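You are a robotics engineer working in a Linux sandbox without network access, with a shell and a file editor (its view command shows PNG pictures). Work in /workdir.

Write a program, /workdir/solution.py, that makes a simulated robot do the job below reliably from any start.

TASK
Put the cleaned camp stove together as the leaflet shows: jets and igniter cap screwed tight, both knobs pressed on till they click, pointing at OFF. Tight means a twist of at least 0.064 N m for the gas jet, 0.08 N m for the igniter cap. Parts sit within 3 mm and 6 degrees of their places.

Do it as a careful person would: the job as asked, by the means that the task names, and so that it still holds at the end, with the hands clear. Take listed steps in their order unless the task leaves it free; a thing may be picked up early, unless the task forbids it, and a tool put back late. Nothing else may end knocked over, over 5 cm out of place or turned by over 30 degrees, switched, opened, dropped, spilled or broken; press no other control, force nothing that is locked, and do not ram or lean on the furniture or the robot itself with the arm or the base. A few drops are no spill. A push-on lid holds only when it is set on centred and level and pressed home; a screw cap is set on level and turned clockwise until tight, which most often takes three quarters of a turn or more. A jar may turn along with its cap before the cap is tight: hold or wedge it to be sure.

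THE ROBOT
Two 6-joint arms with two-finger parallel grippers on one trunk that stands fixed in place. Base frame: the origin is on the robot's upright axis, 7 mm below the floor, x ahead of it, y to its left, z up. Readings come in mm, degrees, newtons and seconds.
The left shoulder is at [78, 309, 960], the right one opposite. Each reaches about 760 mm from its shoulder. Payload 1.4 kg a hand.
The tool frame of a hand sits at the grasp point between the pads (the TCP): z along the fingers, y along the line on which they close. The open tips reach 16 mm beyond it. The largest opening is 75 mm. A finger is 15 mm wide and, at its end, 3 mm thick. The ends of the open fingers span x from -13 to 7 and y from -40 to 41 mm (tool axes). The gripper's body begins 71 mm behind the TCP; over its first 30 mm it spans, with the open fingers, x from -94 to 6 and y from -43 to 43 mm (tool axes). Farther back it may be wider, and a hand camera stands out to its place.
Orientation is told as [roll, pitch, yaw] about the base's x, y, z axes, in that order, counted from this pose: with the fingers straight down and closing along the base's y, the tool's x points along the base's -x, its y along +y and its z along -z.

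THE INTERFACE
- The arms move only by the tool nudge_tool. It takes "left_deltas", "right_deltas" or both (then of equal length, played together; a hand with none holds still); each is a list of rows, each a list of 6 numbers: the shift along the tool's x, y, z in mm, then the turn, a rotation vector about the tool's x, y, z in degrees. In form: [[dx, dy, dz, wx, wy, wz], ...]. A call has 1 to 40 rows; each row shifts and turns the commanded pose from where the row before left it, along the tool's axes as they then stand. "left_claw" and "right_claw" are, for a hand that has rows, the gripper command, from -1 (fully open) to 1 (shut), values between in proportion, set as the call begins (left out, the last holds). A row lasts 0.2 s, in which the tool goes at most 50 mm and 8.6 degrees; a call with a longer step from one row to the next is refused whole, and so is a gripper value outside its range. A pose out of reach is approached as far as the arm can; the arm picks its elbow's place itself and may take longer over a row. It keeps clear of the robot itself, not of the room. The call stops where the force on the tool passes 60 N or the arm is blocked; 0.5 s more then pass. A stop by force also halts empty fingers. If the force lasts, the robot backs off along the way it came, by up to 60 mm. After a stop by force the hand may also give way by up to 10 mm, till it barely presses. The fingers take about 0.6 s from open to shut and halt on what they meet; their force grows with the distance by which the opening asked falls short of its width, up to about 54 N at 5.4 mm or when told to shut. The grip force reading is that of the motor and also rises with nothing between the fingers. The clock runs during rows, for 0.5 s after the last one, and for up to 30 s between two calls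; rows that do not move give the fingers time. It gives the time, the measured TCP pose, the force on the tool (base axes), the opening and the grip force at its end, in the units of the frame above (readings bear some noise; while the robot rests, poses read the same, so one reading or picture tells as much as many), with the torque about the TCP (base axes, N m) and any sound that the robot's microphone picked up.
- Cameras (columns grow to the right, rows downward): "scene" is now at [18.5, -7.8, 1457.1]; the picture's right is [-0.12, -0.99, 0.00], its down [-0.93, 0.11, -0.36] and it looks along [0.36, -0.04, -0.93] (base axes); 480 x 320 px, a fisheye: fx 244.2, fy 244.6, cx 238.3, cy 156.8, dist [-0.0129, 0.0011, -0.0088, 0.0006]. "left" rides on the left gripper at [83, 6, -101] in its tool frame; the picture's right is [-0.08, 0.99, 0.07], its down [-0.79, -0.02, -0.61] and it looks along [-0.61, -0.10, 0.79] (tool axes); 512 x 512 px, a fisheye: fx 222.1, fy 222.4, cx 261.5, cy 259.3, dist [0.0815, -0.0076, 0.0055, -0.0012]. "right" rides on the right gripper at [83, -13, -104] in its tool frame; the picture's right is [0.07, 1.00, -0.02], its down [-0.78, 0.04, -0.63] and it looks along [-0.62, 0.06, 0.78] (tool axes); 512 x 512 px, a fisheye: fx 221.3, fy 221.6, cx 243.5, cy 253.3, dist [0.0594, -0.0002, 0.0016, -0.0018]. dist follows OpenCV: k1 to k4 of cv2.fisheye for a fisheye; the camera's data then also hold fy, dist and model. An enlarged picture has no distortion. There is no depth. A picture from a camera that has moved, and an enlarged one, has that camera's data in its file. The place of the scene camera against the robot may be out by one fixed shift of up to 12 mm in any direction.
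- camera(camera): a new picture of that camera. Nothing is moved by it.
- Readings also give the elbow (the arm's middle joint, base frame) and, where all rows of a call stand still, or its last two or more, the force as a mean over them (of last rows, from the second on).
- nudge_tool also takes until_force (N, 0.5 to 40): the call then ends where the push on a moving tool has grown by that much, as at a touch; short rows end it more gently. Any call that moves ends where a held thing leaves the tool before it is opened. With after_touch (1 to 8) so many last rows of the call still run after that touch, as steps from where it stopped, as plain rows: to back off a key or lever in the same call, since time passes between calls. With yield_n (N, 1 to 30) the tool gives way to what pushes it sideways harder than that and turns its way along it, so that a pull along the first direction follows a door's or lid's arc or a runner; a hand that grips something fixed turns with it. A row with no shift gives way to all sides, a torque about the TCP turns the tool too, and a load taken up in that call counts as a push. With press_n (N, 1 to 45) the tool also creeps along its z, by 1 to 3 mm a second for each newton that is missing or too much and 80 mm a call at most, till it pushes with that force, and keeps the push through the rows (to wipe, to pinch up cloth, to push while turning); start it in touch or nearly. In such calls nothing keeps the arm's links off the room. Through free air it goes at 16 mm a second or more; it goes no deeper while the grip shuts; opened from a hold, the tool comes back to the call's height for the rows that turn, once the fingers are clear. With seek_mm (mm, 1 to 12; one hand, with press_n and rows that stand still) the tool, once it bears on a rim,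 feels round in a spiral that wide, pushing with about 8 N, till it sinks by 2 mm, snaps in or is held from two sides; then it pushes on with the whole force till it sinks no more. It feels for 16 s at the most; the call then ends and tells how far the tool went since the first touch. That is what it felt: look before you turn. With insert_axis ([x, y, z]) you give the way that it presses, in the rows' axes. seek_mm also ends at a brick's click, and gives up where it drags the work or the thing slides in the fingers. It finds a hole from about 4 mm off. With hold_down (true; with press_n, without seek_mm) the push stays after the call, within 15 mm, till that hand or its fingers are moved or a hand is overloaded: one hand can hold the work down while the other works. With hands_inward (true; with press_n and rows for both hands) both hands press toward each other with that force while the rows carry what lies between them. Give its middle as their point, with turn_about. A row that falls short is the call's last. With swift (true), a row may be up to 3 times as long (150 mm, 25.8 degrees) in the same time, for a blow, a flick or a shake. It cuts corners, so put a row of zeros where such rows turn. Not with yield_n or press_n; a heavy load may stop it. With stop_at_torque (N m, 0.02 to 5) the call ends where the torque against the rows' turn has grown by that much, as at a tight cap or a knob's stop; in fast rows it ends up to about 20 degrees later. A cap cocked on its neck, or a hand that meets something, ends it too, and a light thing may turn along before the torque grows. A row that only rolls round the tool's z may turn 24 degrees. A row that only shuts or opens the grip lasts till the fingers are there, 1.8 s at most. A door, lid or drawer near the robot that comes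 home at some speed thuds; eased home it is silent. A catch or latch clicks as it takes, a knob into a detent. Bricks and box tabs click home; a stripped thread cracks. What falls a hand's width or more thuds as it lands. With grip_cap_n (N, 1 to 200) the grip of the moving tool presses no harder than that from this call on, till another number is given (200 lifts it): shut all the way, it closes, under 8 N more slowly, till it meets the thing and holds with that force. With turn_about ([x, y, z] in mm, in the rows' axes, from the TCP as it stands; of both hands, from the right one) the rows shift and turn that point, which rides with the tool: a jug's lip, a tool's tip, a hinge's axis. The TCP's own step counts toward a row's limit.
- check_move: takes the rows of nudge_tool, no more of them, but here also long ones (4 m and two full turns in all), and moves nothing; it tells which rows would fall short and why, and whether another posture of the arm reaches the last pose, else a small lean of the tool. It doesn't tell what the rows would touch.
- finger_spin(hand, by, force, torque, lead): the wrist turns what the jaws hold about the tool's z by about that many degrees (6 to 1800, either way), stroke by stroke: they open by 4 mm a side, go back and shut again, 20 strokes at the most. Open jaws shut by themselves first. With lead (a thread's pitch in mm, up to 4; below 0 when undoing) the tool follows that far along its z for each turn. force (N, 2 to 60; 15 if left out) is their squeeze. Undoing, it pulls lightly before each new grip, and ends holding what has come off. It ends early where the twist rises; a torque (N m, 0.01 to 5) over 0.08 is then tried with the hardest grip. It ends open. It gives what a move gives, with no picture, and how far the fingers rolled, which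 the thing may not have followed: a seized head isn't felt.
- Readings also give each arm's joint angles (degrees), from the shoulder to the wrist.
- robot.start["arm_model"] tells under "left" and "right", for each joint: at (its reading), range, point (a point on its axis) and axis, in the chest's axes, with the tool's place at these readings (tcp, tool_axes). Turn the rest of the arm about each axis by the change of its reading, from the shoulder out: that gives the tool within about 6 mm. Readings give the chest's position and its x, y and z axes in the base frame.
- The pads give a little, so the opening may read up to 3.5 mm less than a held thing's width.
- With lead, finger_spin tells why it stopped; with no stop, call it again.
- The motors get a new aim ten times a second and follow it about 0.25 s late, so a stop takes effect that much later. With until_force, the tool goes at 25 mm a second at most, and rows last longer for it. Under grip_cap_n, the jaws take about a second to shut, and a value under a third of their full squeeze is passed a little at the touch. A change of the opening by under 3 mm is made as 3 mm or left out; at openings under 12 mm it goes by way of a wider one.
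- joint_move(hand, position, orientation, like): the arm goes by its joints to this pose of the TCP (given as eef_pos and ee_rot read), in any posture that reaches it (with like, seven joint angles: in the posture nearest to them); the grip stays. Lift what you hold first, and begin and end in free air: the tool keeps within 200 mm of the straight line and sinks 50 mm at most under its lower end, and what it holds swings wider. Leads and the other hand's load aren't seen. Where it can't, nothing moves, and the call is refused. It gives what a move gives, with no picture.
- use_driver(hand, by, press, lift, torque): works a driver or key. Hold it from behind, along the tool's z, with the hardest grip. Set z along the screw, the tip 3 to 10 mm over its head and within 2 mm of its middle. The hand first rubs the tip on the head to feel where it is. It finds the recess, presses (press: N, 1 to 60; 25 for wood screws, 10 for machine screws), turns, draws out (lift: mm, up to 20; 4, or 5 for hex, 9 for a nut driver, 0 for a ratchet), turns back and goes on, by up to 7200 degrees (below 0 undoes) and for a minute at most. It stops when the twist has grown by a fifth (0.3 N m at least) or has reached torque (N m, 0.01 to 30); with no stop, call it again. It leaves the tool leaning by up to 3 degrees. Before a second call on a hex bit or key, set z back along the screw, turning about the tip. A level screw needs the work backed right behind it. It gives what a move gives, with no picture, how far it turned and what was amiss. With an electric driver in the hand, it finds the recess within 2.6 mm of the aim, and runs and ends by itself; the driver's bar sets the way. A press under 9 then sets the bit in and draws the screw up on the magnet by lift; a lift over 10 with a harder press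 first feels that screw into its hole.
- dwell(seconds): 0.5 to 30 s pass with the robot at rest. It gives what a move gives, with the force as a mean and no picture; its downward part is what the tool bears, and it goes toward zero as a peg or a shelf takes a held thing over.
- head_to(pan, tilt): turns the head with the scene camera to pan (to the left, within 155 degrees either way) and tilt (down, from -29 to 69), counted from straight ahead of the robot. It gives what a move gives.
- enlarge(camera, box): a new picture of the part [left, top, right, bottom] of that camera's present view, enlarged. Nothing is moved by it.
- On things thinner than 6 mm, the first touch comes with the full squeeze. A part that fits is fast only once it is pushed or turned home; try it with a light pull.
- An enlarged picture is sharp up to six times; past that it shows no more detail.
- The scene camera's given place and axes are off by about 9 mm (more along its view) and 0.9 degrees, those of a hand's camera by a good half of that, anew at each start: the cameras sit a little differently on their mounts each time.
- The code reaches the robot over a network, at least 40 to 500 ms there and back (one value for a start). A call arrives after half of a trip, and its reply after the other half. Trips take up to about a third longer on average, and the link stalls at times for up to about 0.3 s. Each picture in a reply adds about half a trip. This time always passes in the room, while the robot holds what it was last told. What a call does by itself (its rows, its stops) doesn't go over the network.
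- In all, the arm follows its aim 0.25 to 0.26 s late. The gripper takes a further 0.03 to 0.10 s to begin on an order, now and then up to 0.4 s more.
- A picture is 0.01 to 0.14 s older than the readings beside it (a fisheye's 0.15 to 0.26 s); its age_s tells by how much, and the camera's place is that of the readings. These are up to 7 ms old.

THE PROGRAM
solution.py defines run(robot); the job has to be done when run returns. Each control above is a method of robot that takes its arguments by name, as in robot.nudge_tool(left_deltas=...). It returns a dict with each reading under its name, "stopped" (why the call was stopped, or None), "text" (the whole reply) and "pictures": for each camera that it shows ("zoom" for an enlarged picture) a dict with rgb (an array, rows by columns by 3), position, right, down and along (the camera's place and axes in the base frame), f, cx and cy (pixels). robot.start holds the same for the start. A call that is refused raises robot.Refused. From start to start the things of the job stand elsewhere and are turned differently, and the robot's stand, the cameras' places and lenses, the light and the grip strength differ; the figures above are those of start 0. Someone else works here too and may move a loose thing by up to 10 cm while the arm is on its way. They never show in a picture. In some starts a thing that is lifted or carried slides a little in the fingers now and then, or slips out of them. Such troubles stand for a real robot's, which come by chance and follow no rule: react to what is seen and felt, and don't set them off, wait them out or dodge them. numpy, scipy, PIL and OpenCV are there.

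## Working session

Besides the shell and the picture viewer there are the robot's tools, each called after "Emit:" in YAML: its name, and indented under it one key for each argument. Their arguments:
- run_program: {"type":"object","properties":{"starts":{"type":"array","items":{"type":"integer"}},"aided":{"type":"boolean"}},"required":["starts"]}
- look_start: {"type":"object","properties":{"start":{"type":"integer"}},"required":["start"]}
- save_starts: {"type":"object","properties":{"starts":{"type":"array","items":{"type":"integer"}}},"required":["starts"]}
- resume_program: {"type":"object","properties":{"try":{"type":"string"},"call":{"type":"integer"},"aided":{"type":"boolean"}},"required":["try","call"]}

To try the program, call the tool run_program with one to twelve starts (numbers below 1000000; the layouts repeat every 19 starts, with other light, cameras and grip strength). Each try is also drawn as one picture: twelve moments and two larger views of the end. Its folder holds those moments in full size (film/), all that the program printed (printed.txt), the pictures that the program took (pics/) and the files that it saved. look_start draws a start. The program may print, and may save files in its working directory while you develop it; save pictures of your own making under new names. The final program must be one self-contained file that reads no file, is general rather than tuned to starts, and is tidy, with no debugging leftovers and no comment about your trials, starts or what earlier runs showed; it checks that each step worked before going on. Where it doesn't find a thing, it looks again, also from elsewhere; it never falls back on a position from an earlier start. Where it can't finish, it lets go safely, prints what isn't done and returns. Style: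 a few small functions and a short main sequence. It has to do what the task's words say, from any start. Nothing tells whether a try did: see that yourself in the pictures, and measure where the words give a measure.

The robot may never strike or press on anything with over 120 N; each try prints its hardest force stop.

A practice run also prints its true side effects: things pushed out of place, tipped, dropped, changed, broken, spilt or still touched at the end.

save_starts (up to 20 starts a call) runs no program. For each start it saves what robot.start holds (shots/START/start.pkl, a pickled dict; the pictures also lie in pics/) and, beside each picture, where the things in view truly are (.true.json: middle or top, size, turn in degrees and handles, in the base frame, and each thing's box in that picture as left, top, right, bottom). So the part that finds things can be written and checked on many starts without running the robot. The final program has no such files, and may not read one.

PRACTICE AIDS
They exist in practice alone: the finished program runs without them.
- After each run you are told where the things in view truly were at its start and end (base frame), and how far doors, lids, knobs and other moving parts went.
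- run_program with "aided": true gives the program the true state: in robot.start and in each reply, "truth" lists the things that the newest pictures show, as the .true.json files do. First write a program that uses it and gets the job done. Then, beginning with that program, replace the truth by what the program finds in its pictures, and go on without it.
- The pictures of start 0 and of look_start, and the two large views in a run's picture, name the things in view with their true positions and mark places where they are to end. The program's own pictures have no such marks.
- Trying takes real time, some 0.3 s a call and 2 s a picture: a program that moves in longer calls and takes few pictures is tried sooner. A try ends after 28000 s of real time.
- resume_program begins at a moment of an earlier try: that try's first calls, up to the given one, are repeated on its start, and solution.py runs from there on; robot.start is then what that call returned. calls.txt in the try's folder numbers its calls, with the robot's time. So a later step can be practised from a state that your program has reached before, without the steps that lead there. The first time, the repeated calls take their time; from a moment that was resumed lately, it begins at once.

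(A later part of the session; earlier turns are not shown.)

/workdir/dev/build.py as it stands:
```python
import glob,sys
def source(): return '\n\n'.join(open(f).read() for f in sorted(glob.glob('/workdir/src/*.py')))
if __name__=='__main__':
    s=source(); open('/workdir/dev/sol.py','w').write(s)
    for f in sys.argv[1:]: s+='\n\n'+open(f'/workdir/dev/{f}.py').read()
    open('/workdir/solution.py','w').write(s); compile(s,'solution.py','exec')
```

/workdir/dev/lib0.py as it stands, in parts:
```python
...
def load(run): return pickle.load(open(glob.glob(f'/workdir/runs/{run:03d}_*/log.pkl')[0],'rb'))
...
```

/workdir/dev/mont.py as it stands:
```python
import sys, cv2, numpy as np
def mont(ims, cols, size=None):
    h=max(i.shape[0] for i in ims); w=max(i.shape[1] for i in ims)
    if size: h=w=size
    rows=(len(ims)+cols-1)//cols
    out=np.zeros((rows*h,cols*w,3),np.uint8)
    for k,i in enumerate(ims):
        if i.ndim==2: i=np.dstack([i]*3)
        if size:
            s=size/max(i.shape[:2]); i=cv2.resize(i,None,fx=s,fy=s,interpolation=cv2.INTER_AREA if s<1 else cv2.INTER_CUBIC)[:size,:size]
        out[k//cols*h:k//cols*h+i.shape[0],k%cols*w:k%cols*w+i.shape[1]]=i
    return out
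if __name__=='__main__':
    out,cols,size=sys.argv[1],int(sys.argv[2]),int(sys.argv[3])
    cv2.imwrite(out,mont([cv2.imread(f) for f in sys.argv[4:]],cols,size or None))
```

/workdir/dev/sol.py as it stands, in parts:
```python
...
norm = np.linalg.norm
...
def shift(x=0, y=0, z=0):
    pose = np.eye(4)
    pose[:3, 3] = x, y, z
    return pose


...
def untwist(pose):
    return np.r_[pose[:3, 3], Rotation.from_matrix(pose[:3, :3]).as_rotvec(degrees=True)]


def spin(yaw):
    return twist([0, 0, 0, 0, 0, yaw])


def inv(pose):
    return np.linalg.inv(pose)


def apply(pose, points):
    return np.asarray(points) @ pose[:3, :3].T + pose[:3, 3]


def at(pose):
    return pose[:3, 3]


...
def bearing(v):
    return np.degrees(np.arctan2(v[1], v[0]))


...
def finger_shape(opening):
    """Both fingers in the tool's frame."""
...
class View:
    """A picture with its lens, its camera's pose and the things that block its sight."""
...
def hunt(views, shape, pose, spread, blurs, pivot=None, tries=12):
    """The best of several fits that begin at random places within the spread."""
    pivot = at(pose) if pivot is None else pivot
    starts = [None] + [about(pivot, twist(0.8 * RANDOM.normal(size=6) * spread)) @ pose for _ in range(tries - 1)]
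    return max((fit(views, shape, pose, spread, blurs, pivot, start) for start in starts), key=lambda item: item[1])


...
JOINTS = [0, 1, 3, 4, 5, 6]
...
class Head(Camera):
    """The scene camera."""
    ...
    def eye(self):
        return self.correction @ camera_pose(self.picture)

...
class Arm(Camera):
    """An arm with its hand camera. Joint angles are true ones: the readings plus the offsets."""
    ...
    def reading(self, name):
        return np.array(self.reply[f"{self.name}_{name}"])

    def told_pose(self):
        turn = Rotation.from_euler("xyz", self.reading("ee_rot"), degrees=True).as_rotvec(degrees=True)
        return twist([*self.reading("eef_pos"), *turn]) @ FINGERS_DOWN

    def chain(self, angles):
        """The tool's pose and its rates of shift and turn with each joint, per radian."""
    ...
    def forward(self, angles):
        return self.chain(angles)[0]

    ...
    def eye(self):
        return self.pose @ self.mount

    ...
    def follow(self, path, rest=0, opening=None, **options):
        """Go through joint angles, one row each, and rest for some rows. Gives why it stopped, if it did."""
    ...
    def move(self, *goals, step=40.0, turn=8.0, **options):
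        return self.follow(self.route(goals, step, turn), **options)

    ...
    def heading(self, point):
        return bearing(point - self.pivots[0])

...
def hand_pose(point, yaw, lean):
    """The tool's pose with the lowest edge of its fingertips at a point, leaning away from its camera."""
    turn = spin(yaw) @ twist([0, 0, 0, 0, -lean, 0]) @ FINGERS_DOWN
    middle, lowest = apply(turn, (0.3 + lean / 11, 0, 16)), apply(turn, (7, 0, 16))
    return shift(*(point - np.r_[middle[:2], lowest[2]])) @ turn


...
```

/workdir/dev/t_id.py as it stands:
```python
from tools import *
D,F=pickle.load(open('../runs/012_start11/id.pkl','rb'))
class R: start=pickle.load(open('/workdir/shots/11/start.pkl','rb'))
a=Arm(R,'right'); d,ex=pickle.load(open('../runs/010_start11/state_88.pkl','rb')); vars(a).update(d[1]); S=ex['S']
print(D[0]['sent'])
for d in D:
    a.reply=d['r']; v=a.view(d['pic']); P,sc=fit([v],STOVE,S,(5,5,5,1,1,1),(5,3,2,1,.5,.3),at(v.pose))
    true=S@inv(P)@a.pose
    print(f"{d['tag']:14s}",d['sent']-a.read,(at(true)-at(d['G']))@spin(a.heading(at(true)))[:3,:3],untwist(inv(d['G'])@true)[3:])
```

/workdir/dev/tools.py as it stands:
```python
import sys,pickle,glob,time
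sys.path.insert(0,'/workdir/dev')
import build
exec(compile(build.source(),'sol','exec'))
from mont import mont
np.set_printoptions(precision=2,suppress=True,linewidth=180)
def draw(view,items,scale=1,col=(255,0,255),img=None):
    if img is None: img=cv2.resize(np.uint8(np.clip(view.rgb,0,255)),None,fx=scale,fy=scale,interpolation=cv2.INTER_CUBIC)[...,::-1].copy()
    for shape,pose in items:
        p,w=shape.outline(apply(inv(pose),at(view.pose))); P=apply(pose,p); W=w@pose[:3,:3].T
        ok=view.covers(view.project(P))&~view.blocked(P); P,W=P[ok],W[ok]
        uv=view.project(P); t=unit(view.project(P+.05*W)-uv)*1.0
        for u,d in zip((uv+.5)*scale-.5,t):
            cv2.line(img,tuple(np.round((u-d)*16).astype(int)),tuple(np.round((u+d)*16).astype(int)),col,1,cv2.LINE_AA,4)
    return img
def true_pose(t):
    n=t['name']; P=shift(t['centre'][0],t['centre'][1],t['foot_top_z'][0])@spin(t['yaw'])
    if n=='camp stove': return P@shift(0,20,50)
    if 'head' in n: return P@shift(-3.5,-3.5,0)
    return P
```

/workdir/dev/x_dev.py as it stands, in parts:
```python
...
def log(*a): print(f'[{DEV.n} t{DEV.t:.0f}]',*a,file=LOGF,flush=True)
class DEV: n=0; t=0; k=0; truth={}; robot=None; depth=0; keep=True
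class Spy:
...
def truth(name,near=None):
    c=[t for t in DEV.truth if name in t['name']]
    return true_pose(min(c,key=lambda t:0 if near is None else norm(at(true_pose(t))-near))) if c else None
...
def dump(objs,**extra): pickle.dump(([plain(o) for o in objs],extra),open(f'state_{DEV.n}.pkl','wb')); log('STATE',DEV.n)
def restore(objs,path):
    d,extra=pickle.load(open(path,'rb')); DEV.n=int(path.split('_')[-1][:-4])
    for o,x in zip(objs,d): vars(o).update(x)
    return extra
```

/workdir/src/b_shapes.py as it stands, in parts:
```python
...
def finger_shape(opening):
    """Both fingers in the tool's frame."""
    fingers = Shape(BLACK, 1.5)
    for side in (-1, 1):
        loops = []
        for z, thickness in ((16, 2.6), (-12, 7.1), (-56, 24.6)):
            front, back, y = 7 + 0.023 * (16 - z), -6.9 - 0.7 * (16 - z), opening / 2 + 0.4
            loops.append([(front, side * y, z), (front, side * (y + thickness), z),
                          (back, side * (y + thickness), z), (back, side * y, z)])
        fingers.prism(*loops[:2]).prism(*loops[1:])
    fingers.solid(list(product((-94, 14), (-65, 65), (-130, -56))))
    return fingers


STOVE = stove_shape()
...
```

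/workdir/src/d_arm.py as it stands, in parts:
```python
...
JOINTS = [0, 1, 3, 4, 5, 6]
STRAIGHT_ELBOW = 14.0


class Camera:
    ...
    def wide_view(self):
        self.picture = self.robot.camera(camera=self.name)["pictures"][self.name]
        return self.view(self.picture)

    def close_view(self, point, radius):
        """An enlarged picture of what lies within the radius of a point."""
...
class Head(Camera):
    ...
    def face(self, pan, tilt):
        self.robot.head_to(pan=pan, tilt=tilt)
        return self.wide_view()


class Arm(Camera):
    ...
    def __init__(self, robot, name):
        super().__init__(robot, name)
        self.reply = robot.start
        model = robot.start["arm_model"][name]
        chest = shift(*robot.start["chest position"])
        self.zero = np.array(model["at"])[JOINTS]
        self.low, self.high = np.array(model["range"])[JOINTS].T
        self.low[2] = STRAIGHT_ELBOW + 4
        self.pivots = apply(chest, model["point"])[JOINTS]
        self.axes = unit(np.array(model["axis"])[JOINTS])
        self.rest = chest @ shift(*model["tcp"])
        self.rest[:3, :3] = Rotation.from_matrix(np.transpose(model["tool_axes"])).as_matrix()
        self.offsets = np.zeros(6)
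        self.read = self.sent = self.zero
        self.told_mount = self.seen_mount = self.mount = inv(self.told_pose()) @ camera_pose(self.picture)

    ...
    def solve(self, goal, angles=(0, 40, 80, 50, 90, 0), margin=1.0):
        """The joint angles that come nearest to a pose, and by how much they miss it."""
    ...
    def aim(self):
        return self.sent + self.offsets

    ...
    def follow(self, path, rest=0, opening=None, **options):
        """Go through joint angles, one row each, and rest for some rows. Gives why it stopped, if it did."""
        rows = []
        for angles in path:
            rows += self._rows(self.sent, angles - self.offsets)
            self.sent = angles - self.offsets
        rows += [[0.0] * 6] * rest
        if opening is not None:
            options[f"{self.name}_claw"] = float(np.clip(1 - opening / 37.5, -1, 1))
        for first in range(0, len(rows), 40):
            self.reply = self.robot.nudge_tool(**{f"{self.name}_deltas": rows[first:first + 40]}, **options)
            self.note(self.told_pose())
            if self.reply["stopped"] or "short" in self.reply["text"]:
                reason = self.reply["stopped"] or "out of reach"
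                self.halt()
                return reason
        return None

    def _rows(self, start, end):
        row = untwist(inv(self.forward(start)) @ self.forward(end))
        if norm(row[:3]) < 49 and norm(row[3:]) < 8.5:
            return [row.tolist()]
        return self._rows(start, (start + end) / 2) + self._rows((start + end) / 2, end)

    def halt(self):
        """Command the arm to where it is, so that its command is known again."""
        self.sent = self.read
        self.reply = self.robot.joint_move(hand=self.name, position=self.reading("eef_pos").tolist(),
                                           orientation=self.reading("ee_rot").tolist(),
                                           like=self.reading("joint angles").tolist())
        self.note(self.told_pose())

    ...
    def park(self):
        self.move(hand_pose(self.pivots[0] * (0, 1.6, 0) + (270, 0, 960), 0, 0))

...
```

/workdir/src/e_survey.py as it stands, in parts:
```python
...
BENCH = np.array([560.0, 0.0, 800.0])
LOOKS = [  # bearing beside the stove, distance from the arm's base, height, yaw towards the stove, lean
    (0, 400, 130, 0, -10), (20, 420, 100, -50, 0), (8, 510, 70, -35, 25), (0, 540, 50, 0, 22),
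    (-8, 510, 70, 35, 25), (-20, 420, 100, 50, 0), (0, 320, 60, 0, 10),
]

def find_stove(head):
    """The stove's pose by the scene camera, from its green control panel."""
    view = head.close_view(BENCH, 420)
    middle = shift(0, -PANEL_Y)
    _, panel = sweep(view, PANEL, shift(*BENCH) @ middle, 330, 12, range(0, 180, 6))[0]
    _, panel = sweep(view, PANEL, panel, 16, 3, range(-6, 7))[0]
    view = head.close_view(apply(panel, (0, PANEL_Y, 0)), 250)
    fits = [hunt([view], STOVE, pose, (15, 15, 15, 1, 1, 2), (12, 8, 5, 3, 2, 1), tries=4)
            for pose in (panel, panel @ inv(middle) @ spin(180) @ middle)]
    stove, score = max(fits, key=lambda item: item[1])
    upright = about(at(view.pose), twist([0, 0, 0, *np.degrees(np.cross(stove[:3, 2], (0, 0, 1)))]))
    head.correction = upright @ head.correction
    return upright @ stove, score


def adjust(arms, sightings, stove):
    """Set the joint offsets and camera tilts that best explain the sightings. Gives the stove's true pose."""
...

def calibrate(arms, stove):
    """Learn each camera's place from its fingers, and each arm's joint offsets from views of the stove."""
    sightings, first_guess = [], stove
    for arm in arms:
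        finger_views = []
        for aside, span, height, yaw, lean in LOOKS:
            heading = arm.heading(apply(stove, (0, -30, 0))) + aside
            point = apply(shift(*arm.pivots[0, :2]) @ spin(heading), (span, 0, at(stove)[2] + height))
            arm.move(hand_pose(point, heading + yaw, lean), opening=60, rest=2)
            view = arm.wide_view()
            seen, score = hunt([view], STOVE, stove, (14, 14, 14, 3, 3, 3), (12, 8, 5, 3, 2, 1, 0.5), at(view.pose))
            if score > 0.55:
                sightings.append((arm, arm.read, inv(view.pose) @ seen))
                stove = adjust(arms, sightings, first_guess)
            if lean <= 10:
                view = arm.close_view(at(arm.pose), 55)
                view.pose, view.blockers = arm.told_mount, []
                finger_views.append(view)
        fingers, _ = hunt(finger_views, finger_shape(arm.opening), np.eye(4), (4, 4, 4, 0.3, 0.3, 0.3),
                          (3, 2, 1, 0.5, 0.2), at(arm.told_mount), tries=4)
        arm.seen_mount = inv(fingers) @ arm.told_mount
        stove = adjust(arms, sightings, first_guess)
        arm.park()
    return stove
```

```bash
cd /workdir/dev && sed -i "s/011_start11/012_start11/; s/^    print(d\['sent'\]-a.*/    print(f\"{d['tag']:14s}\",d['sent']-a.read,(at(true)-at(d['G']))@spin(a.heading(at(true)))[:3,:3],untwist(inv(d['G'])@true)[3:])/" t_id.py && python3 t_id.py
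```

```text
[26.69 48.63 64.5  41.32 91.17  1.91]
8 hover 0      [-0.29 -0.14  0.48 -0.63 -0.49 -0.22] [-0.83  0.9   1.76] [ 0.08  0.37 -0.23]
8 hover 0      [-0.11 -0.18  1.07 -0.81 -0.18 -0.29] [1.24 0.38 4.75] [-0.12 -0.04 -0.02]
8 hover 0      [-0.2  -0.1   0.45 -0.66 -0.37 -0.28] [-1.01  0.54  1.81] [-0.01  0.37 -0.09]
8 hover 0.5    [-0.22  0.01  0.18 -0.35 -0.12 -0.16] [-0.79  1.15  2.  ] [-0.33  0.19 -0.24]
8 hover 1      [-0.26  0.23 -0.16  0.01 -0.59 -0.22] [-0.57  0.22  2.  ] [ 0.17 -0.01 -0.21]
8 hover 1.5    [-0.33  0.33 -0.05 -0.07 -0.63 -0.33] [-0.31  0.98  3.51] [ 0.21 -0.11 -0.18]
8 hover 2      [-0.22  0.39  0.86 -0.49 -0.46 -0.14] [2.46 0.24 9.25] [ 0.1  -0.76 -0.23]
3 hover 0      [-0.34 -0.11  1.39 -1.11 -0.6  -0.31] [1.72 1.16 6.81] [ 0.16 -0.16 -0.21]
   on          [-0.28  0.03  1.37 -1.17 -0.58 -0.27] [1.64 0.75 7.7 ] [ 0.16 -0.21 -0.18]
3 hover 0      [-0.21 -0.14  0.74 -0.54 -0.42 -0.37] [0.77 0.42 3.53] [ 0.05 -0.01 -0.03]
   on          [-0.21  0.03  1.   -0.6  -0.42 -0.37] [2.21 0.43 6.53] [ 0.06 -0.38 -0.03]
3 hover 0      [-0.11 -0.18  1.41 -1.   -0.14 -0.16] [1.72 0.02 6.31] [-0.2  -0.19 -0.13]
   on          [-0.1   0.02  1.43 -1.1  -0.15 -0.15] [2.05 0.06 8.04] [-0.19 -0.34 -0.14]
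3 hover 0.5    [-0.2   0.09  1.41 -1.02 -0.39 -0.12] [2.65 0.34 8.79] [ 0.03 -0.44 -0.27]
   on          [-0.13  0.    1.69 -1.15 -0.39 -0.11] [ 3.05 -0.36  9.73] [ 0.05 -0.56 -0.18]
3 hover 1      [-0.29  0.06  1.32 -0.77 -0.84 -0.28] [3.04 0.03 8.39] [ 0.43 -0.6  -0.16]
   on          [-0.22  0.15  1.63 -1.09 -0.81 -0.23] [ 3.33 -0.35 10.41] [ 0.47 -0.72 -0.15]
3 hover 1.5    [-0.14 -0.05  1.81 -1.11 -0.33 -0.08] [ 3.53 -0.41  9.76] [-0.01 -0.66 -0.2 ]
   on          [-0.12  0.1   1.68 -1.02 -0.31 -0.08] [ 3.88 -0.39 10.72] [-0.   -0.77 -0.21]
3 hover 2      [-0.27  0.04  1.46 -0.84 -0.73 -0.26] [3.13 0.08 8.93] [ 0.32 -0.64 -0.19]
   on          [-0.23  0.1   1.39 -0.74 -0.7  -0.23] [ 3.52 -0.27  9.14] [ 0.33 -0.75 -0.16]
```

```bash
cd /workdir/dev && python3 - <<'E'
from tools import *
class R: start=pickle.load(open('/workdir/shots/11/start.pkl','rb'))
a=Arm(R,'right')
print(a.pivots,a.axes,a.zero)
for run in('011','012'):
  D,F=pickle.load(open(f'../runs/{run}_start11/id.pkl','rb'))
  t=0
  for d in D:
    a.reply=d['r']; J=a.chain(d['read'])[1]; f=a.reading('force'); m=a.reading('moment')
    print(f"{d.get('tag',''):12s}",round(d['r']['time_s']-t,1),d['sent']-d['read'],f@spin(a.heading(a.reading('eef_pos')))[:3,:3],(J[:3].T@f/1000)[:3],(J[3:].T@m)[3:]); t=d['r']['time_s']
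E
```

```text
[[  59.9 -300.   919.2]
 [  77.3 -309.9  960.1]
 [ 101.  -323.4 1222.7]
 [ 316.8 -446.5 1266.8]
 [ 351.5 -466.3 1193.1]
 [ 317.1 -447.2 1157.5]] [[ 0.    0.    1.  ]
 [ 0.5   0.87  0.  ]
 [ 0.5   0.87  0.  ]
 [ 0.5   0.87  0.  ]
 [-0.87  0.5  -0.01]
 [-0.   -0.01 -1.  ]] [-29.7    5.94  87.74  85.95  90.71 -29.5 ]
             135.3 [ 0.01 -0.43 -0.45  0.55 -0.25 -0.23] [ 3.89  0.41 -0.6 ] [ 0.21 -0.11 -0.91] [-0.   -0.01  0.  ]
             1.6 [ 0.05 -0.63  0.24 -0.49 -0.12 -0.19] [-2.28 -0.53 -1.  ] [-0.28  0.75  0.95] [-0.04  0.03  0.03]
             1.5 [ 0.17 -0.78  0.39 -0.34  0.02 -0.07] [ 3.   -0.27  0.9 ] [-0.14 -0.77 -1.11] [ 0.03 -0.03 -0.01]
             1.5 [ 0.31 -0.91  0.46 -0.32  0.17  0.07] [ 5.41 -0.59 -0.9 ] [-0.31 -0.12 -1.24] [-0.01  0.03 -0.  ]
             1.6 [ 0.35 -0.87  0.15 -0.11  0.33  0.2 ] [ 5.45 -0.74 -0.2 ] [-0.39 -0.49 -1.47] [ 0.03 -0.03 -0.03]
             1.7 [ 0.16 -0.78  0.03  0.06  0.06  0.32] [ 5.64  0.05 -0.1 ] [ 0.02 -0.55 -1.56] [ 0.04 -0.04 -0.01]
             1.6 [ 0.13 -0.72 -0.03  0.11  0.24  0.3 ] [ 4.42 -0.59  0.2 ] [-0.31 -0.57 -1.31] [ 0.02 -0.03 -0.05]
             1.5 [ 0.23 -0.91  0.21 -0.3   0.34  0.49] [ 4.42 -0.81 -0.4 ] [-0.42 -0.27 -1.12] [-0.01 -0.02 -0.03]
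             1.5 [ 0.18 -0.88  0.13  0.    0.44  0.55] [ 4.19 -1.05  0.1 ] [-0.54 -0.49 -1.21] [ 0.02 -0.02 -0.04]
             1.6 [ 0.13 -0.95  0.24 -0.01  0.24  0.33] [ 8.68 -0.01  0.5 ] [-0.01 -1.17 -2.6 ] [ 0.04 -0.03 -0.02]
             1.5 [ 0.21 -0.97  0.22  0.27  0.36  0.42] [ 4.55 -0.8  -1.  ] [-0.41  0.02 -0.98] [ 0.05 -0.03 -0.01]
             1.5 [ 0.21 -1.02  0.28  0.19  0.34  0.15] [7.26 0.48 0.1 ] [ 0.25 -0.81 -2.08] [ 0.01 -0.03  0.03]
             1.6 [ 0.01 -0.95  0.18 -0.03  0.12  0.04] [0.54 0.17 0.  ] [ 0.09 -0.06 -0.15] [-0.06 -0.03 -0.05]
             1.5 [ 0.   -0.88  0.24 -0.3   0.08 -0.07] [ 2.64  0.31 -0.7 ] [ 0.16  0.07 -0.54] [ 0.03 -0.03  0.01]
             1.5 [-0.05 -0.67 -0.05 -0.36 -0.07 -0.22] [ 1.13  0.43 -1.4 ] [0.22 0.58 0.1 ] [0.04 0.02 0.  ]
             1.6 [-0.19 -0.54 -0.15 -0.55 -0.21 -0.37] [-0.98  0.51 -0.3 ] [0.26 0.25 0.36] [0.02 0.   0.03]
             1.5 [-0.26 -0.43  0.4  -0.64 -0.25 -0.14] [-2.49  0.84 -0.9 ] [0.44 0.71 0.97] [ 0.03  0.1  -0.04]
             1.6 [-0.26 -0.31  0.28 -0.8  -0.52 -0.35] [-2.14  0.21 -0.9 ] [0.11 0.67 0.87] [0.01 0.02 0.01]
             1.6 [-0.28 -0.14  0.48 -0.6  -0.43 -0.08] [5.06 0.66 0.7 ] [ 0.35 -0.86 -1.62] [0.05 0.11 0.03]
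             1.5 [-0.33 -0.06  0.39 -0.74 -0.58 -0.23] [-3.08  0.57 -0.4 ] [0.3  0.51 0.97] [0.02 0.05 0.01]
             1.6 [-0.24  0.12  0.44 -0.72 -0.59 -0.24] [2.95 0.07 0.7 ] [ 0.04 -0.65 -1.03] [ 0.09  0.06 -0.  ]
             1.6 [-0.24  0.26  0.27 -0.61 -0.36  0.02] [-2.94  2.16  0.7 ] [ 1.14 -0.07  0.59] [0.05 0.01 0.03]
             1.5 [-0.19  0.49  0.06 -0.47 -0.32 -0.13] [ 0.31  0.4  -0.2 ] [ 0.21  0.07 -0.02] [0.01 0.01 0.04]
             1.7 [-0.3   0.5   0.31 -0.59 -0.51 -0.33] [1.61 0.98 0.2 ] [ 0.52 -0.26 -0.5 ] [0.1  0.05 0.07]
             1.6 [-0.29  0.18  0.99 -1.   -0.54 -0.43] [-5.64  0.8  -0.4 ] [0.43 0.75 1.65] [-0.02  0.02  0.02]
             1.5 [-0.2   0.25  0.86 -0.86 -0.04 -0.26] [1.03 0.72 0.8 ] [ 0.38 -0.51 -0.53] [0.04 0.03 0.04]
             1.6 [-0.2   0.25  0.85 -0.84 -0.04 -0.26] [-1.21 -0.4  -0.1 ] [-0.22  0.17  0.36] [0.01 0.08 0.02]
             1.5 [-0.2   0.25  0.85 -0.84 -0.04 -0.26] [-1.39  0.8   0.4 ] [ 0.43 -0.07  0.25] [-0.    0.02  0.04]
             1.6 [-0.2   0.25  0.85 -0.84 -0.04 -0.26] [-0.63  0.98  0.9 ] [ 0.52 -0.4  -0.11] [0.01 0.03 0.05]
8 hover 0    136.7 [-0.29 -0.3   0.81 -0.89 -0.44 -0.24] [ 3.09 -0.09  1.4 ] [-0.05 -1.03 -1.28] [0.05 0.02 0.02]
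8 hover 0    3.0 [-0.16 -0.29  1.33 -1.01 -0.18 -0.29] [ 1.57 -0.   -0.4 ] [-0.    0.05 -0.3 ] [0.03 0.01 0.04]
8 hover 0    2.9 [-0.22 -0.26  0.77 -0.88 -0.35 -0.26] [ 2.37  0.27 -0.1 ] [ 0.14 -0.19 -0.62] [0.05 0.02 0.05]
8 hover 0.5  3.0 [-0.21 -0.02  0.42 -0.57 -0.11 -0.16] [6.08 0.3  0.9 ] [ 0.16 -1.07 -1.95] [0.04 0.01 0.01]
8 hover 1    2.9 [-0.28  0.14  0.07 -0.19 -0.55 -0.22] [ 1.83 -0.59  0.5 ] [-0.31 -0.44 -0.66] [0.05 0.05 0.02]
8 hover 1.5  2.9 [-0.37  0.19  0.2  -0.28 -0.64 -0.39] [ 2.1  -0.06  0.5 ] [-0.03 -0.47 -0.73] [0.05 0.02 0.07]
8 hover 2    3.0 [-0.23  0.28  1.14 -0.7  -0.46 -0.16] [-0.81 -0.27  0.1 ] [-0.14  0.02  0.18] [0.03 0.04 0.04]
3 hover 0    3.7 [-0.37 -0.2   1.62 -1.29 -0.59 -0.31] [ 1.16  0.09 -0.6 ] [ 0.05  0.2  -0.13] [ 0.05  0.05 -0.  ]
   on        1.8 [-0.31 -0.1   1.63 -1.4  -0.61 -0.34] [1.12 0.67 0.6 ] [ 0.36 -0.42 -0.49] [0.05 0.05 0.03]
3 hover 0    3.7 [-0.23 -0.23  0.98 -0.72 -0.42 -0.36] [2.19 0.8  2.1 ] [ 0.43 -1.29 -1.26] [0.03 0.02 0.01]
   on        1.8 [-0.24 -0.05  1.26 -0.88 -0.43 -0.36] [0.9  0.67 1.6 ] [ 0.36 -0.91 -0.75] [ 0.05  0.02 -0.  ]
3 hover 0    3.7 [-0.11 -0.26  1.56 -1.16 -0.12 -0.16] [2.15 0.72 2.  ] [ 0.38 -1.24 -1.21] [0.08 0.03 0.02]
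   on        1.7 [-0.12 -0.08  1.63 -1.21 -0.14 -0.17] [0.58 0.94 1.7 ] [ 0.5  -0.93 -0.69] [ 0.03 -0.01  0.01]
3 hover 0.5  3.8 [-0.21 -0.06  1.71 -1.21 -0.33 -0.15] [0.67 0.67 0.7 ] [ 0.36 -0.42 -0.4 ] [0.03 0.03 0.04]
   on        1.7 [-0.21 -0.1   1.99 -1.45 -0.43 -0.15] [-0.67  0.67  0.9 ] [ 0.36 -0.4  -0.1 ] [ 0.02  0.01 -0.01]
3 hover 1    3.8 [-0.31 -0.01  1.54 -0.92 -0.83 -0.33] [0.54 0.85 0.9 ] [ 0.45 -0.52 -0.43] [0.05 0.05 0.05]
   on        1.7 [-0.27  0.    1.93 -1.32 -0.81 -0.29] [-0.22  0.22  1.  ] [ 0.12 -0.49 -0.26] [0.05 0.03 0.03]
3 hover 1.5  3.8 [-0.13 -0.12  1.97 -1.23 -0.31 -0.08] [0.27 0.54 0.1 ] [ 0.29 -0.08 -0.1 ] [ 0.04  0.07 -0.02]
   on        1.7 [-0.15 -0.06  2.06 -1.27 -0.32 -0.09] [0.05 0.31 0.9 ] [ 0.17 -0.47 -0.3 ] [0.03 0.01 0.  ]
3 hover 2    3.8 [-0.26  0.03  1.54 -0.95 -0.67 -0.19] [0.05 0.76 0.6 ] [ 0.41 -0.31 -0.2 ] [0.   0.03 0.05]
   on        1.7 [-0.25 -0.    1.63 -0.92 -0.71 -0.27] [ 4.56 -0.06  1.5 ] [-0.03 -1.22 -1.7 ] [0.06 0.02 0.03]
```

```bash
cd /workdir && cat > dev/x_id.py <<'E'
def run(robot):
    robot=Spy(robot)
    robot.start=pickle.load(open('/workdir/shots/11/start.pkl','rb'))
    arms=[Arm(robot,n) for n in('left','right')]; head=Head(robot)
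    S=restore(arms+[head],'/workdir/runs/010_start11/state_88.pkl')['S']
    a=arms[1]; p=apply(S,(82,0,75)); h=a.heading(p)
    G=hand_pose(p,h,25); a.move(G,rest=2)
    def rec(tag):
        C=a.forward(a.sent); P=a.told_pose(); R=spin(h)[:3,:3]
        log(f'{tag:10s}',a.sent-a.reading('joint angles')[JOINTS],(at(P)-at(C))@R,untwist(inv(C)@P)[3:],a.reading('force')@R)
    rec('start')
    for i in range(5): a.follow([a.aim+.001,a.aim]*2); rec('tiny')
    for j,st in((0,[1,1,-1,-1]),(2,[.7]*5+[-.7]*7+[.7]*2),(1,[-.5]*4+[.5]*6+[-.5]*2),(3,[.5]*3+[-.5]*4)):
        for d in st: a.follow([a.aim+d*np.eye(6)[j]]); rec(f'j{j} {d}')
E
python3 dev/build.py x_dev x_id
```

```text
(no output)
```

Emit:
resume_program:
  try: "010_start11"
  call: 88
  aided: true

```text
start 11: the program ran to its end; ended at 182 s after 43 calls; force stops 0; side effects: none; picture: runs/013_start11/film.png
truly, at the start (base frame, mm): camp stove middle [513.0, 18.0, 781.0], turned -85.0 degrees; small burner head middle [515.0, 295.0, 759.0], turned 147.0 degrees; small flame ring middle [429.0, 293.0, 759.0], turned -103.0 degrees; small burner cap middle [409.0, 410.0, 756.0], turned 125.0 degrees; pan support middle [638.0, 349.0, 775.0], turned 90.0 degrees; large burner head middle [534.0, -304.0, 759.0], turned -47.0 degrees; large flame ring middle [426.0, -277.0, 759.0], turned 55.0 degrees; large burner cap middle [471.0, -355.0, 756.0], turned 176.0 degrees; pan support middle [658.0, -258.0, 775.0], turned 105.0 degrees; gas knob middle [450.0, 228.0, 762.0], turned -17.0 degrees; gas jet middle [496.0, -216.0, 756.0], turned 102.0 degrees; gas knob middle [440.0, -196.0, 762.0], turned -177.0 degrees; igniter cap middle [484.0, 408.0, 758.0], turned 4.0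 degrees; beige parts tray middle [551.0, 334.0, 750.0], turned -84.0 degrees; beige parts tray middle [568.0, -287.0, 750.0], turned -84.0 degrees
truly, at the end (base frame, mm): camp stove middle [513.0, 18.0, 781.0], turned -85.0 degrees; small burner head middle [515.0, 295.0, 759.0], turned 147.0 degrees; small flame ring middle [429.0, 293.0, 759.0], turned -103.0 degrees; small burner cap middle [409.0, 410.0, 756.0], turned 125.0 degrees; pan support middle [638.0, 349.0, 775.0], turned 90.0 degrees; large burner head middle [534.0, -304.0, 759.0], turned -47.0 degrees; large flame ring middle [426.0, -277.0, 759.0], turned 55.0 degrees; large burner cap middle [471.0, -355.0, 756.0], turned 176.0 degrees; pan support middle [658.0, -258.0, 775.0], turned 105.0 degrees; gas jet middle [521.0, 221.0, 756.0], turned 74.0 degrees; gas knob middle [450.0, 228.0, 762.0], turned -17.0 degrees; gas jet middle [496.0, -216.0, 756.0], turned 102.0 degrees; gas knob middle [440.0, -196.0, 762.0], turned -177.0 degrees; igniter cap middle [484.0, 408.0, 758.0], turned 4.0 degrees; beige parts tray middle [568.0, -287.0, 750.0], turned -84.0 degrees; camp stove leaflet middle [781.0, 49.0, 1030.0], turned -84.0 degrees
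```

```bash
cd /workdir; cut -d' ' -f3- runs/013_start11/log.txt
```

```text
start      [-0.11 -0.69  0.69 -0.64 -0.23 -0.29] [-0.77 -0.01 -3.7 ] [0.16 0.76 0.24] [3.59 0.86 0.2 ]
tiny       [-0.11 -0.69  0.69 -0.64 -0.23 -0.29] [-0.77 -0.01 -3.7 ] [0.16 0.76 0.24] [ 3.49  0.46 -0.1 ]
tiny       [-0.11 -0.69  0.69 -0.64 -0.23 -0.29] [-0.77 -0.01 -3.7 ] [0.16 0.76 0.24] [3.67 0.37 0.6 ]
tiny       [-0.11 -0.69  0.69 -0.64 -0.23 -0.29] [-0.77 -0.01 -3.7 ] [0.16 0.76 0.24] [2.95 0.29 1.1 ]
tiny       [-0.11 -0.69  0.69 -0.64 -0.23 -0.29] [-0.77 -0.01 -3.7 ] [0.16 0.76 0.24] [3.27 0.46 0.7 ]
tiny       [-0.11 -0.69  0.69 -0.64 -0.23 -0.29] [-0.77 -0.01 -3.7 ] [0.16 0.76 0.24] [ 3.71 -0.43 -0.1 ]
j0 1       [ 0.19 -0.69  0.49 -0.64 -0.23 -0.39] [-1.52 -1.94 -4.4 ] [0.38 0.86 0.51] [ 5.58 -0.72  0.4 ]
j0 1       [-0.01 -0.59 -0.01 -0.14 -0.23 -0.39] [-1.1  -0.34 -5.5 ] [0.3  0.76 0.33] [1.39 0.3  0.2 ]
j0 -1      [-0.41 -0.69 -0.01 -0.24 -0.13 -0.29] [-1.62  2.93 -6.2 ] [-0.01  0.85 -0.12] [-0.67  0.45  0.  ]
j0 -1      [-0.21 -0.59 -0.31  0.36 -0.13 -0.09] [-0.53  1.77 -6.7 ] [ 0.03  0.56 -0.03] [ 2.46 -0.02 -0.4 ]
j2 0.7     [-0.21 -0.59  0.39 -0.14 -0.13 -0.19] [ 0.54  1.77 -3.26] [ 0.1   0.26 -0.02] [ 4.02 -0.26  0.6 ]
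j2 0.7     [-0.21 -0.59  0.39  0.06 -0.13 -0.19] [ 1.02  1.86 -3.26] [ 0.04  0.16 -0.1 ] [-2.64  0.11 -0.7 ]
j2 0.7     [-0.21 -0.49  0.59  0.06 -0.03 -0.19] [ 2.36  1.99 -1.2 ] [-0.08 -0.14 -0.09] [ 7.78 -0.38  1.  ]
j2 0.7     [-0.21 -0.49  0.59 -0.14 -0.13 -0.09] [ 1.82  1.87 -0.88] [-0.   -0.04 -0.08] [4.48 0.41 0.9 ]
j2 0.7     [-0.11 -0.49  0.29 -0.14 -0.03 -0.09] [ 0.25  1.4  -2.69] [-0.03  0.26 -0.07] [-2.81  0.65  0.1 ]
j2 -0.7    [-0.11 -0.49 -0.31 -0.04 -0.03 -0.09] [-2.29  1.5  -5.58] [-0.07  0.76  0.01] [ 0.45  0.22 -2.4 ]
j2 -0.7    [-0.21 -0.49 -0.01 -0.34 -0.03 -0.09] [-1.76  1.4  -4.4 ] [ 0.06  0.86 -0.  ] [-0.35  0.63  0.2 ]
j2 -0.7    [-0.11 -0.49 -0.21 -0.34 -0.03 -0.09] [-2.6   1.36 -5.46] [-0.02  0.96 -0.01] [ 0.36  0.49 -1.  ]
j2 -0.7    [-0.11 -0.49  0.09 -0.44  0.07 -0.09] [-2.06  1.08 -4.26] [-0.1   0.76 -0.02] [-1.6   0.82 -0.6 ]
j2 -0.7    [-0.21 -0.39 -0.11 -0.34 -0.13 -0.19] [-2.18  2.06 -4.6 ] [-0.01  0.85 -0.12] [5.19 0.27 0.6 ]
j2 -0.7    [-0.11 -0.49 -0.11 -0.34 -0.03 -0.19] [-2.36  1.29 -5.18] [ 0.05  0.95 -0.04] [-3.12  0.92 -1.2 ]
j2 -0.7    [-0.11 -0.49 -0.31 -0.24 -0.03 -0.09] [-2.8   0.79 -6.29] [0.02 0.95 0.03] [-4.29  0.84 -2.5 ]
j2 0.7     [-0.21 -0.39  0.09  0.06 -0.03 -0.19] [ 0.15  1.36 -3.08] [-0.05  0.25 -0.04] [ 4.92 -0.04  0.8 ]
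j2 0.7     [-0.11 -0.39 -0.21  0.26  0.07 -0.19] [-0.22  1.28 -4.  ] [-0.03  0.36  0.06] [-3.84  0.84 -0.9 ]
j1 -0.5    [-0.11 -0.79  0.39 -0.44 -0.03 -0.09] [-1.19  1.02 -5.86] [-0.06  0.95 -0.04] [5.91 1.02 0.1 ]
j1 -0.5    [-0.11 -0.99  0.59 -0.54 -0.03 -0.19] [-0.83  1.1  -6.73] [-0.04  0.95 -0.05] [ 3.57 -0.48 -1.  ]
j1 -0.5    [-0.21 -1.29  0.69 -0.64 -0.03 -0.09] [-1.05  1.28 -8.5 ] [-0.02  1.25 -0.06] [4.52 0.28 0.4 ]
j1 -0.5    [-0.11 -1.19  0.59 -0.64 -0.03 -0.19] [-0.87  1.28 -8.18] [0.04 1.15 0.02] [ 1.57  0.21 -0.4 ]
j1 0.5     [-0.11 -0.49  0.19 -0.34  0.07 -0.19] [-1.18  1.01 -4.  ] [-0.08  0.65  0.03] [5.32 0.31 0.3 ]
j1 0.5     [-0.21 -0.09  0.29 -0.34 -0.03 -0.19] [0.08 2.44 0.37] [-0.14  0.15 -0.05] [-3.89 -0.37  0.  ]
j1 0.5     [-0.11  0.31  0.39 -0.54  0.07 -0.09] [-0.11  1.59  4.24] [-0.16 -0.15 -0.04] [4.7  0.86 1.5 ]
j1 0.5     [-0.21  0.71  0.29 -0.34 -0.03 -0.19] [0.95 1.81 7.8 ] [-0.07 -0.74 -0.03] [-0.04  0.58  1.4 ]
j1 0.5     [-0.11  0.91  0.09 -0.24 -0.03 -0.09] [0.92 1.14 8.16] [-0.05 -0.74  0.07] [-2.19  0.33  0.5 ]
j1 0.5     [-0.11  1.01  0.09 -0.24 -0.03 -0.19] [0.85 1.18 9.11] [-0.06 -0.84  0.08] [0.23 0.22 0.2 ]
j1 -0.5    [-0.21  0.41  0.39 -0.44 -0.03 -0.19] [0.75 1.45 5.46] [-0.09 -0.44 -0.02] [4.74 0.5  1.  ]
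j1 -0.5    [-0.11 -0.09  0.49 -0.64 -0.03 -0.09] [-0.58  1.24  0.6 ] [-0.03  0.26  0.06] [-2.77  0.07 -1.2 ]
j3 0.5     [-0.11 -0.09  0.39 -0.14 -0.03 -0.19] [1.17 1.49 0.95] [-0.09 -0.14 -0.02] [3.09 0.33 0.3 ]
j3 0.5     [-0.11 -0.09  0.19 -0.34 -0.03 -0.09] [-0.48  1.24 -0.52] [-0.01  0.26 -0.01] [ 0.14  0.27 -0.3 ]
j3 0.5     [-0.11 -0.09  0.19  0.16 -0.03 -0.09] [ 1.37  1.23 -0.11] [-0.12 -0.24 -0.  ] [ 2.55 -0.29  0.7 ]
j3 -0.5    [-0.11 -0.19  0.99 -0.84 -0.03 -0.09] [0.51 1.42 2.68] [-0.11  0.06 -0.01] [-7.5   1.36 -0.9 ]
j3 -0.5    [-0.11 -0.09  0.89 -0.74 -0.03 -0.09] [0.99 1.14 2.65] [ 0.01 -0.04 -0.02] [2.15 0.47 0.5 ]
j3 -0.5    [-0.21 -0.09  0.79 -0.74 -0.03 -0.19] [0.45 1.72 2.6 ] [-0.07  0.06 -0.03] [2.33 0.61 0.8 ]
j3 -0.5    [-0.11 -0.19  0.89 -0.84 -0.03 -0.09] [0.14 1.18 2.13] [-0.01  0.16  0.05] [-4.69  0.26 -0.1 ]
```

```bash
cd /workdir/dev
cat > t_fing.py <<'E'
from tools import *
D,F=pickle.load(open('../runs/011_start11/id.pkl','rb'))
d,ex=pickle.load(open('../runs/010_start11/state_88.pkl','rb')); M=d[1]['told_mount']; ims=[]
for o,vv in F:
    v=View.__new__(View); vars(v).update(vv); v.pose=M
    for do in(-1,0,1,2):
        P,sc=hunt([v],finger_shape(o+do),np.eye(4),(4,4,4,.3,.3,.3),(3,2,1,.5,.2),at(M),tries=6); print(o,do,round(sc,3),untwist(P))
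        if do==0: ims.append(draw(v,[(finger_shape(o),P)],1.3))
cv2.imwrite('/tmp/m.png',mont(ims,3))
E
python3 t_fing.py
```

```text
75.0 -1 0.377 [-0.43 -4.93 -2.41  0.17 -0.14  0.15]
75.0 0 0.377 [-1.46 -4.79 -0.75  0.19 -0.07  0.19]
75.0 1 0.375 [-2.48 -4.66  0.89  0.24 -0.04  0.22]
75.0 2 0.376 [-3.53 -4.57  2.66  0.21  0.04  0.17]
45.1 -1 0.408 [-0.34 -4.88 -2.5   0.16 -0.27  0.13]
45.1 0 0.415 [-2.02 -4.71  0.17  0.18 -0.15  0.14]
45.1 1 0.419 [-3.67 -4.53  2.82  0.21 -0.05  0.2 ]
45.1 2 0.427 [-5.3  -4.35  5.41  0.24  0.03  0.25]
15.1 -1 0.536 [ 1.01 -5.05 -4.38  0.06 -0.47 -0.12]
15.1 0 0.555 [-3.16 -4.58  2.    0.12 -0.24  0.06]
15.1 1 0.554 [-7.1  -4.12  7.99  0.11 -0.01  0.2 ]
15.1 2 0.529 [-9.7  -3.67 11.36 -0.12  0.06  0.36]
```

View /tmp/m.png

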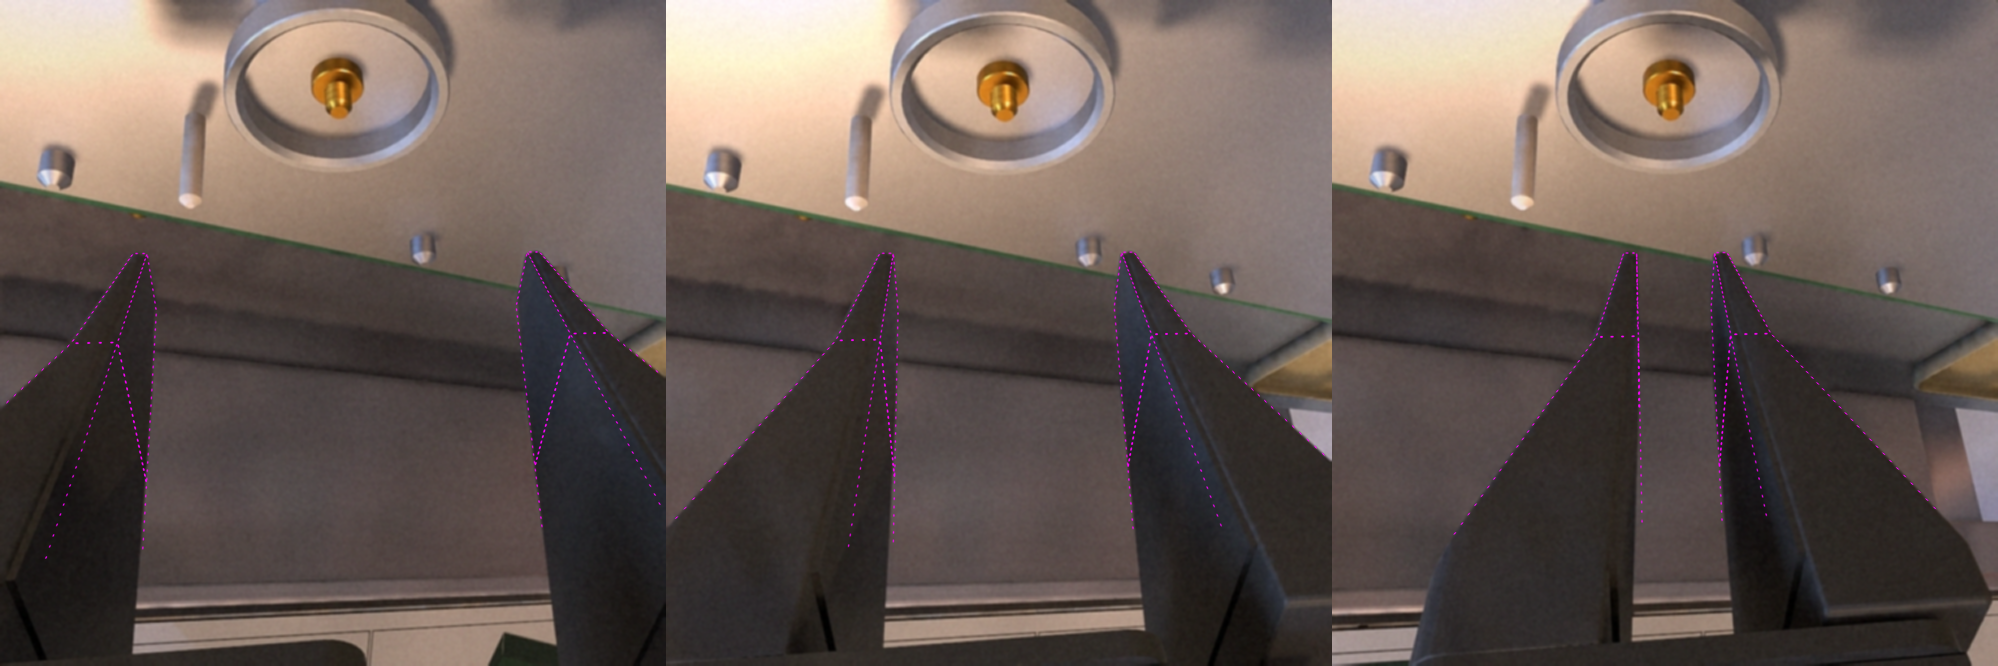

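```bash
cd /workdir && python3 - <<'E'
s=open('src/e_survey.py').read()
a=s.index('LOOKS = ['); b=s.index('def find_stove')
s=s[:a]+'''LOOKS = [  # bearing beside the stove, distance short of it, height over it, yaw towards it, added lean
    (0, 110, 150, 0, 0), (14, 70, 120, -45, 0), (6, 40, 70, -25, 15), (0, 20, 50, 0, 10),
    (-6, 40, 70, 25, 15), (-14, 70, 120, 45, 0), (0, 190, 60, 0, 0),
]


'''+s[b:]
a=s.index('def calibrate'); 
s=s[:a]+'''def lookout(arm, middle, aside, short, height, yaw, more_lean):
    """A pose within reach from which the hand camera has the stove's middle in front of the fingers."""
    heading = arm.heading(middle) + aside
    for span in np.arange(arm.span(middle) - short, 200, -15):
        point = apply(shift(*arm.pivots[0, :2]) @ spin(heading), (span, 0, middle[2] + height))
        lean = bearing((height + 110, norm((middle - point)[:2]) + 100)) - 33 + more_lean
        pose = hand_pose(point, heading + yaw, min(lean, 40))
        if arm.solve(pose, margin=20)[1] < 1:
            break
    return pose


def calibrate(arms, stove):
    """Learn each camera's place from its fingers, and each arm's joint offsets from views of the stove."""
    sightings, first_guess = [], stove
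    for arm in arms:
        finger_views = []
        for look in LOOKS:
            arm.move(lookout(arm, apply(stove, (0, -30, 0)), *look), opening=75, rest=1)
            view = arm.wide_view()
            seen, score = hunt([view], STOVE, stove, (14, 14, 14, 3, 3, 3), (12, 8, 5, 3, 2, 1, 0.5), at(view.pose))
            if score > 0.53:
                sightings.append((arm, arm.read, inv(view.pose) @ seen))
                stove = adjust(arms, sightings, first_guess)
            if look[-1] == 0:
                view = arm.close_view(at(arm.pose), 55)
                view.pose, view.blockers = arm.told_mount, []
                finger_views.append(view)
        fingers, _ = hunt(finger_views, finger_shape(arm.opening), np.eye(4), (4, 4, 4, 0.4, 0.4, 0.4),
                          (3, 2, 1, 0.5, 0.2), at(arm.told_mount), tries=6)
        arm.seen_mount = inv(fingers) @ arm.told_mount
        stove = adjust(arms, sightings, first_guess)
        arm.park()
    return stove
'''
open('src/e_survey.py','w').write(s)
s=open('src/b_shapes.py').read()
s=s.replace("(-65, 65), (-130, -56)","(-62, 62), (-130, -66)").replace("(-56, 24.6)","(-66, 28.6)").replace("opening / 2 + 0.4","opening / 2 + 0.25")
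open('src/b_shapes.py','w').write(s)
s=open('src/d_arm.py').read()
s=s.replace("STRAIGHT_ELBOW = 14.0\n","STRAIGHT_ELBOW = 14.0\nFRICTION_LAG = np.array([0.25, 0.7, 0.15, 0.25, 0.3, 0.25])\n")
s=s.replace("self.offsets = np.zeros(6)","self.offsets = self.lead = np.zeros(6)")
s=s.replace("return self.sent + self.offsets","return self.sent + self.offsets - self.lead")
s=s.replace('''            rows += self._rows(self.sent, angles - self.offsets)
            self.sent = angles - self.offsets
''','''            self.lead = np.clip(self.lead + 5 * (angles - self.aim), -FRICTION_LAG, FRICTION_LAG)
            before, self.sent = self.sent, angles - self.offsets + self.lead
            rows += self._rows(before, self.sent)
''').replace("        self.sent = self.read\n","        self.sent, self.lead = self.read, np.zeros(6)\n")
open('src/d_arm.py','w').write(s)
E
cat > dev/x_id.py <<'E'
def run(robot):
    robot=Spy(robot)
    arms=[Arm(robot,n) for n in('left','right')]
    for a in arms: a.park()
    head=Head(robot); head.face(0,52)
    S0,sc=find_stove(head); T=truth('camp stove'); log('scene',sc,untwist(inv(T)@S0))
    S=calibrate(arms,S0); log('calibrated',untwist(inv(T)@S))
    for a in arms: log(a.name,a.offsets,untwist(inv(a.told_mount)@a.mount))
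    dump(arms+[head],S=S)
    a=arms[1]; p=min((apply(S,(x,0,1)) for x in(-82,82)),key=a.span); h=a.heading(p); G=hand_pose(p,h,22)
    def go(G,**k): a.move(G,**k); log('  err',(at(a.pose)-at(G))@spin(h)[:3,:3],a.reading('force'),a.opening)
    go(shift(0,0,60)@G,opening=64); go(shift(0,0,15)@G,step=15); go(G,step=5)
    a.close_view(p,60)
    go(G,opening=0,rest=4)
    for d in(20,40,60,80,100,120,140):
        go(shift(-d,0,0)@G,step=5); head.wide_view(); log([t for t in DEV.truth if t['name']=='camp stove'])
    go(a.pose,opening=64,rest=3); go(shift(0,0,60)@a.pose)
    go(hand_pose(np.array([230,-200,850]),30,30));go(hand_pose(np.array([270,-180,740]),30,50)); a.wide_view(); a.close_view(apply(truth('camp stove'),(165,-30,-45)),130)
E
python3 dev/build.py x_dev x_id
```

```text
(no output)
```

Emit:
run_program:
  starts: [2]
  aided: true

```text
start 2: the program ran to its end; ended at 113 s after 72 calls; force stops 0; side effects: none; picture: runs/014_start2/film.png
truly, at the start (base frame, mm): camp stove middle [641.0, -65.0, 781.0], turned -162.0 degrees; small burner head middle [584.0, 240.0, 759.0], turned 65.0 degrees; small flame ring middle [514.0, 200.0, 759.0], turned -112.0 degrees; small burner cap middle [504.0, 296.0, 756.0], turned -90.0 degrees; pan support middle [717.0, 229.0, 775.0], turned 98.0 degrees; large burner head middle [558.0, -351.0, 759.0], turned -29.0 degrees; large flame ring middle [479.0, -447.0, 759.0], turned 29.0 degrees; large burner cap middle [480.0, -373.0, 756.0], turned -5.0 degrees; pan support middle [696.0, -362.0, 775.0], turned -85.0 degrees; gas jet middle [595.0, 141.0, 756.0], turned -27.0 degrees; gas knob middle [518.0, 134.0, 762.0], turned -89.0 degrees; gas jet middle [542.0, -277.0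, 756.0], turned -20.0 degrees; gas knob middle [479.0, -265.0, 762.0], turned -165.0 degrees; igniter cap middle [552.0, 295.0, 758.0], turned -57.0 degrees
truly, at the end (base frame, mm): camp stove middle [605.0, -73.0, 781.0], turned -166.0 degrees; small burner head middle [584.0, 240.0, 759.0], turned 65.0 degrees; small flame ring middle [514.0, 200.0, 759.0], turned -112.0 degrees; small burner cap middle [504.0, 296.0, 756.0], turned -90.0 degrees; pan support middle [717.0, 229.0, 775.0], turned 98.0 degrees; large burner head middle [558.0, -351.0, 759.0], turned -29.0 degrees; large flame ring middle [479.0, -447.0, 759.0], turned 29.0 degrees; large burner cap middle [480.0, -373.0, 756.0], turned -5.0 degrees; pan support middle [696.0, -362.0, 775.0], turned -85.0 degrees; gas jet middle [595.0, 141.0, 756.0], turned -27.0 degrees; gas knob middle [518.0, 134.0, 762.0], turned -89.0 degrees; gas jet middle [542.0, -277.0, 756.0], turned -20.0 degrees; gas knob middle [479.0, -265.0, 762.0], turned -165.0 degrees; igniter cap middle [552.0, 295.0, 758.0], turned -57.0 degrees; beige parts tray middle [609.0, -364.0, 750.0], turned -88.0 degrees; tap button middle [521.0, -281.0, 495.0], turned -95.0 degrees
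```

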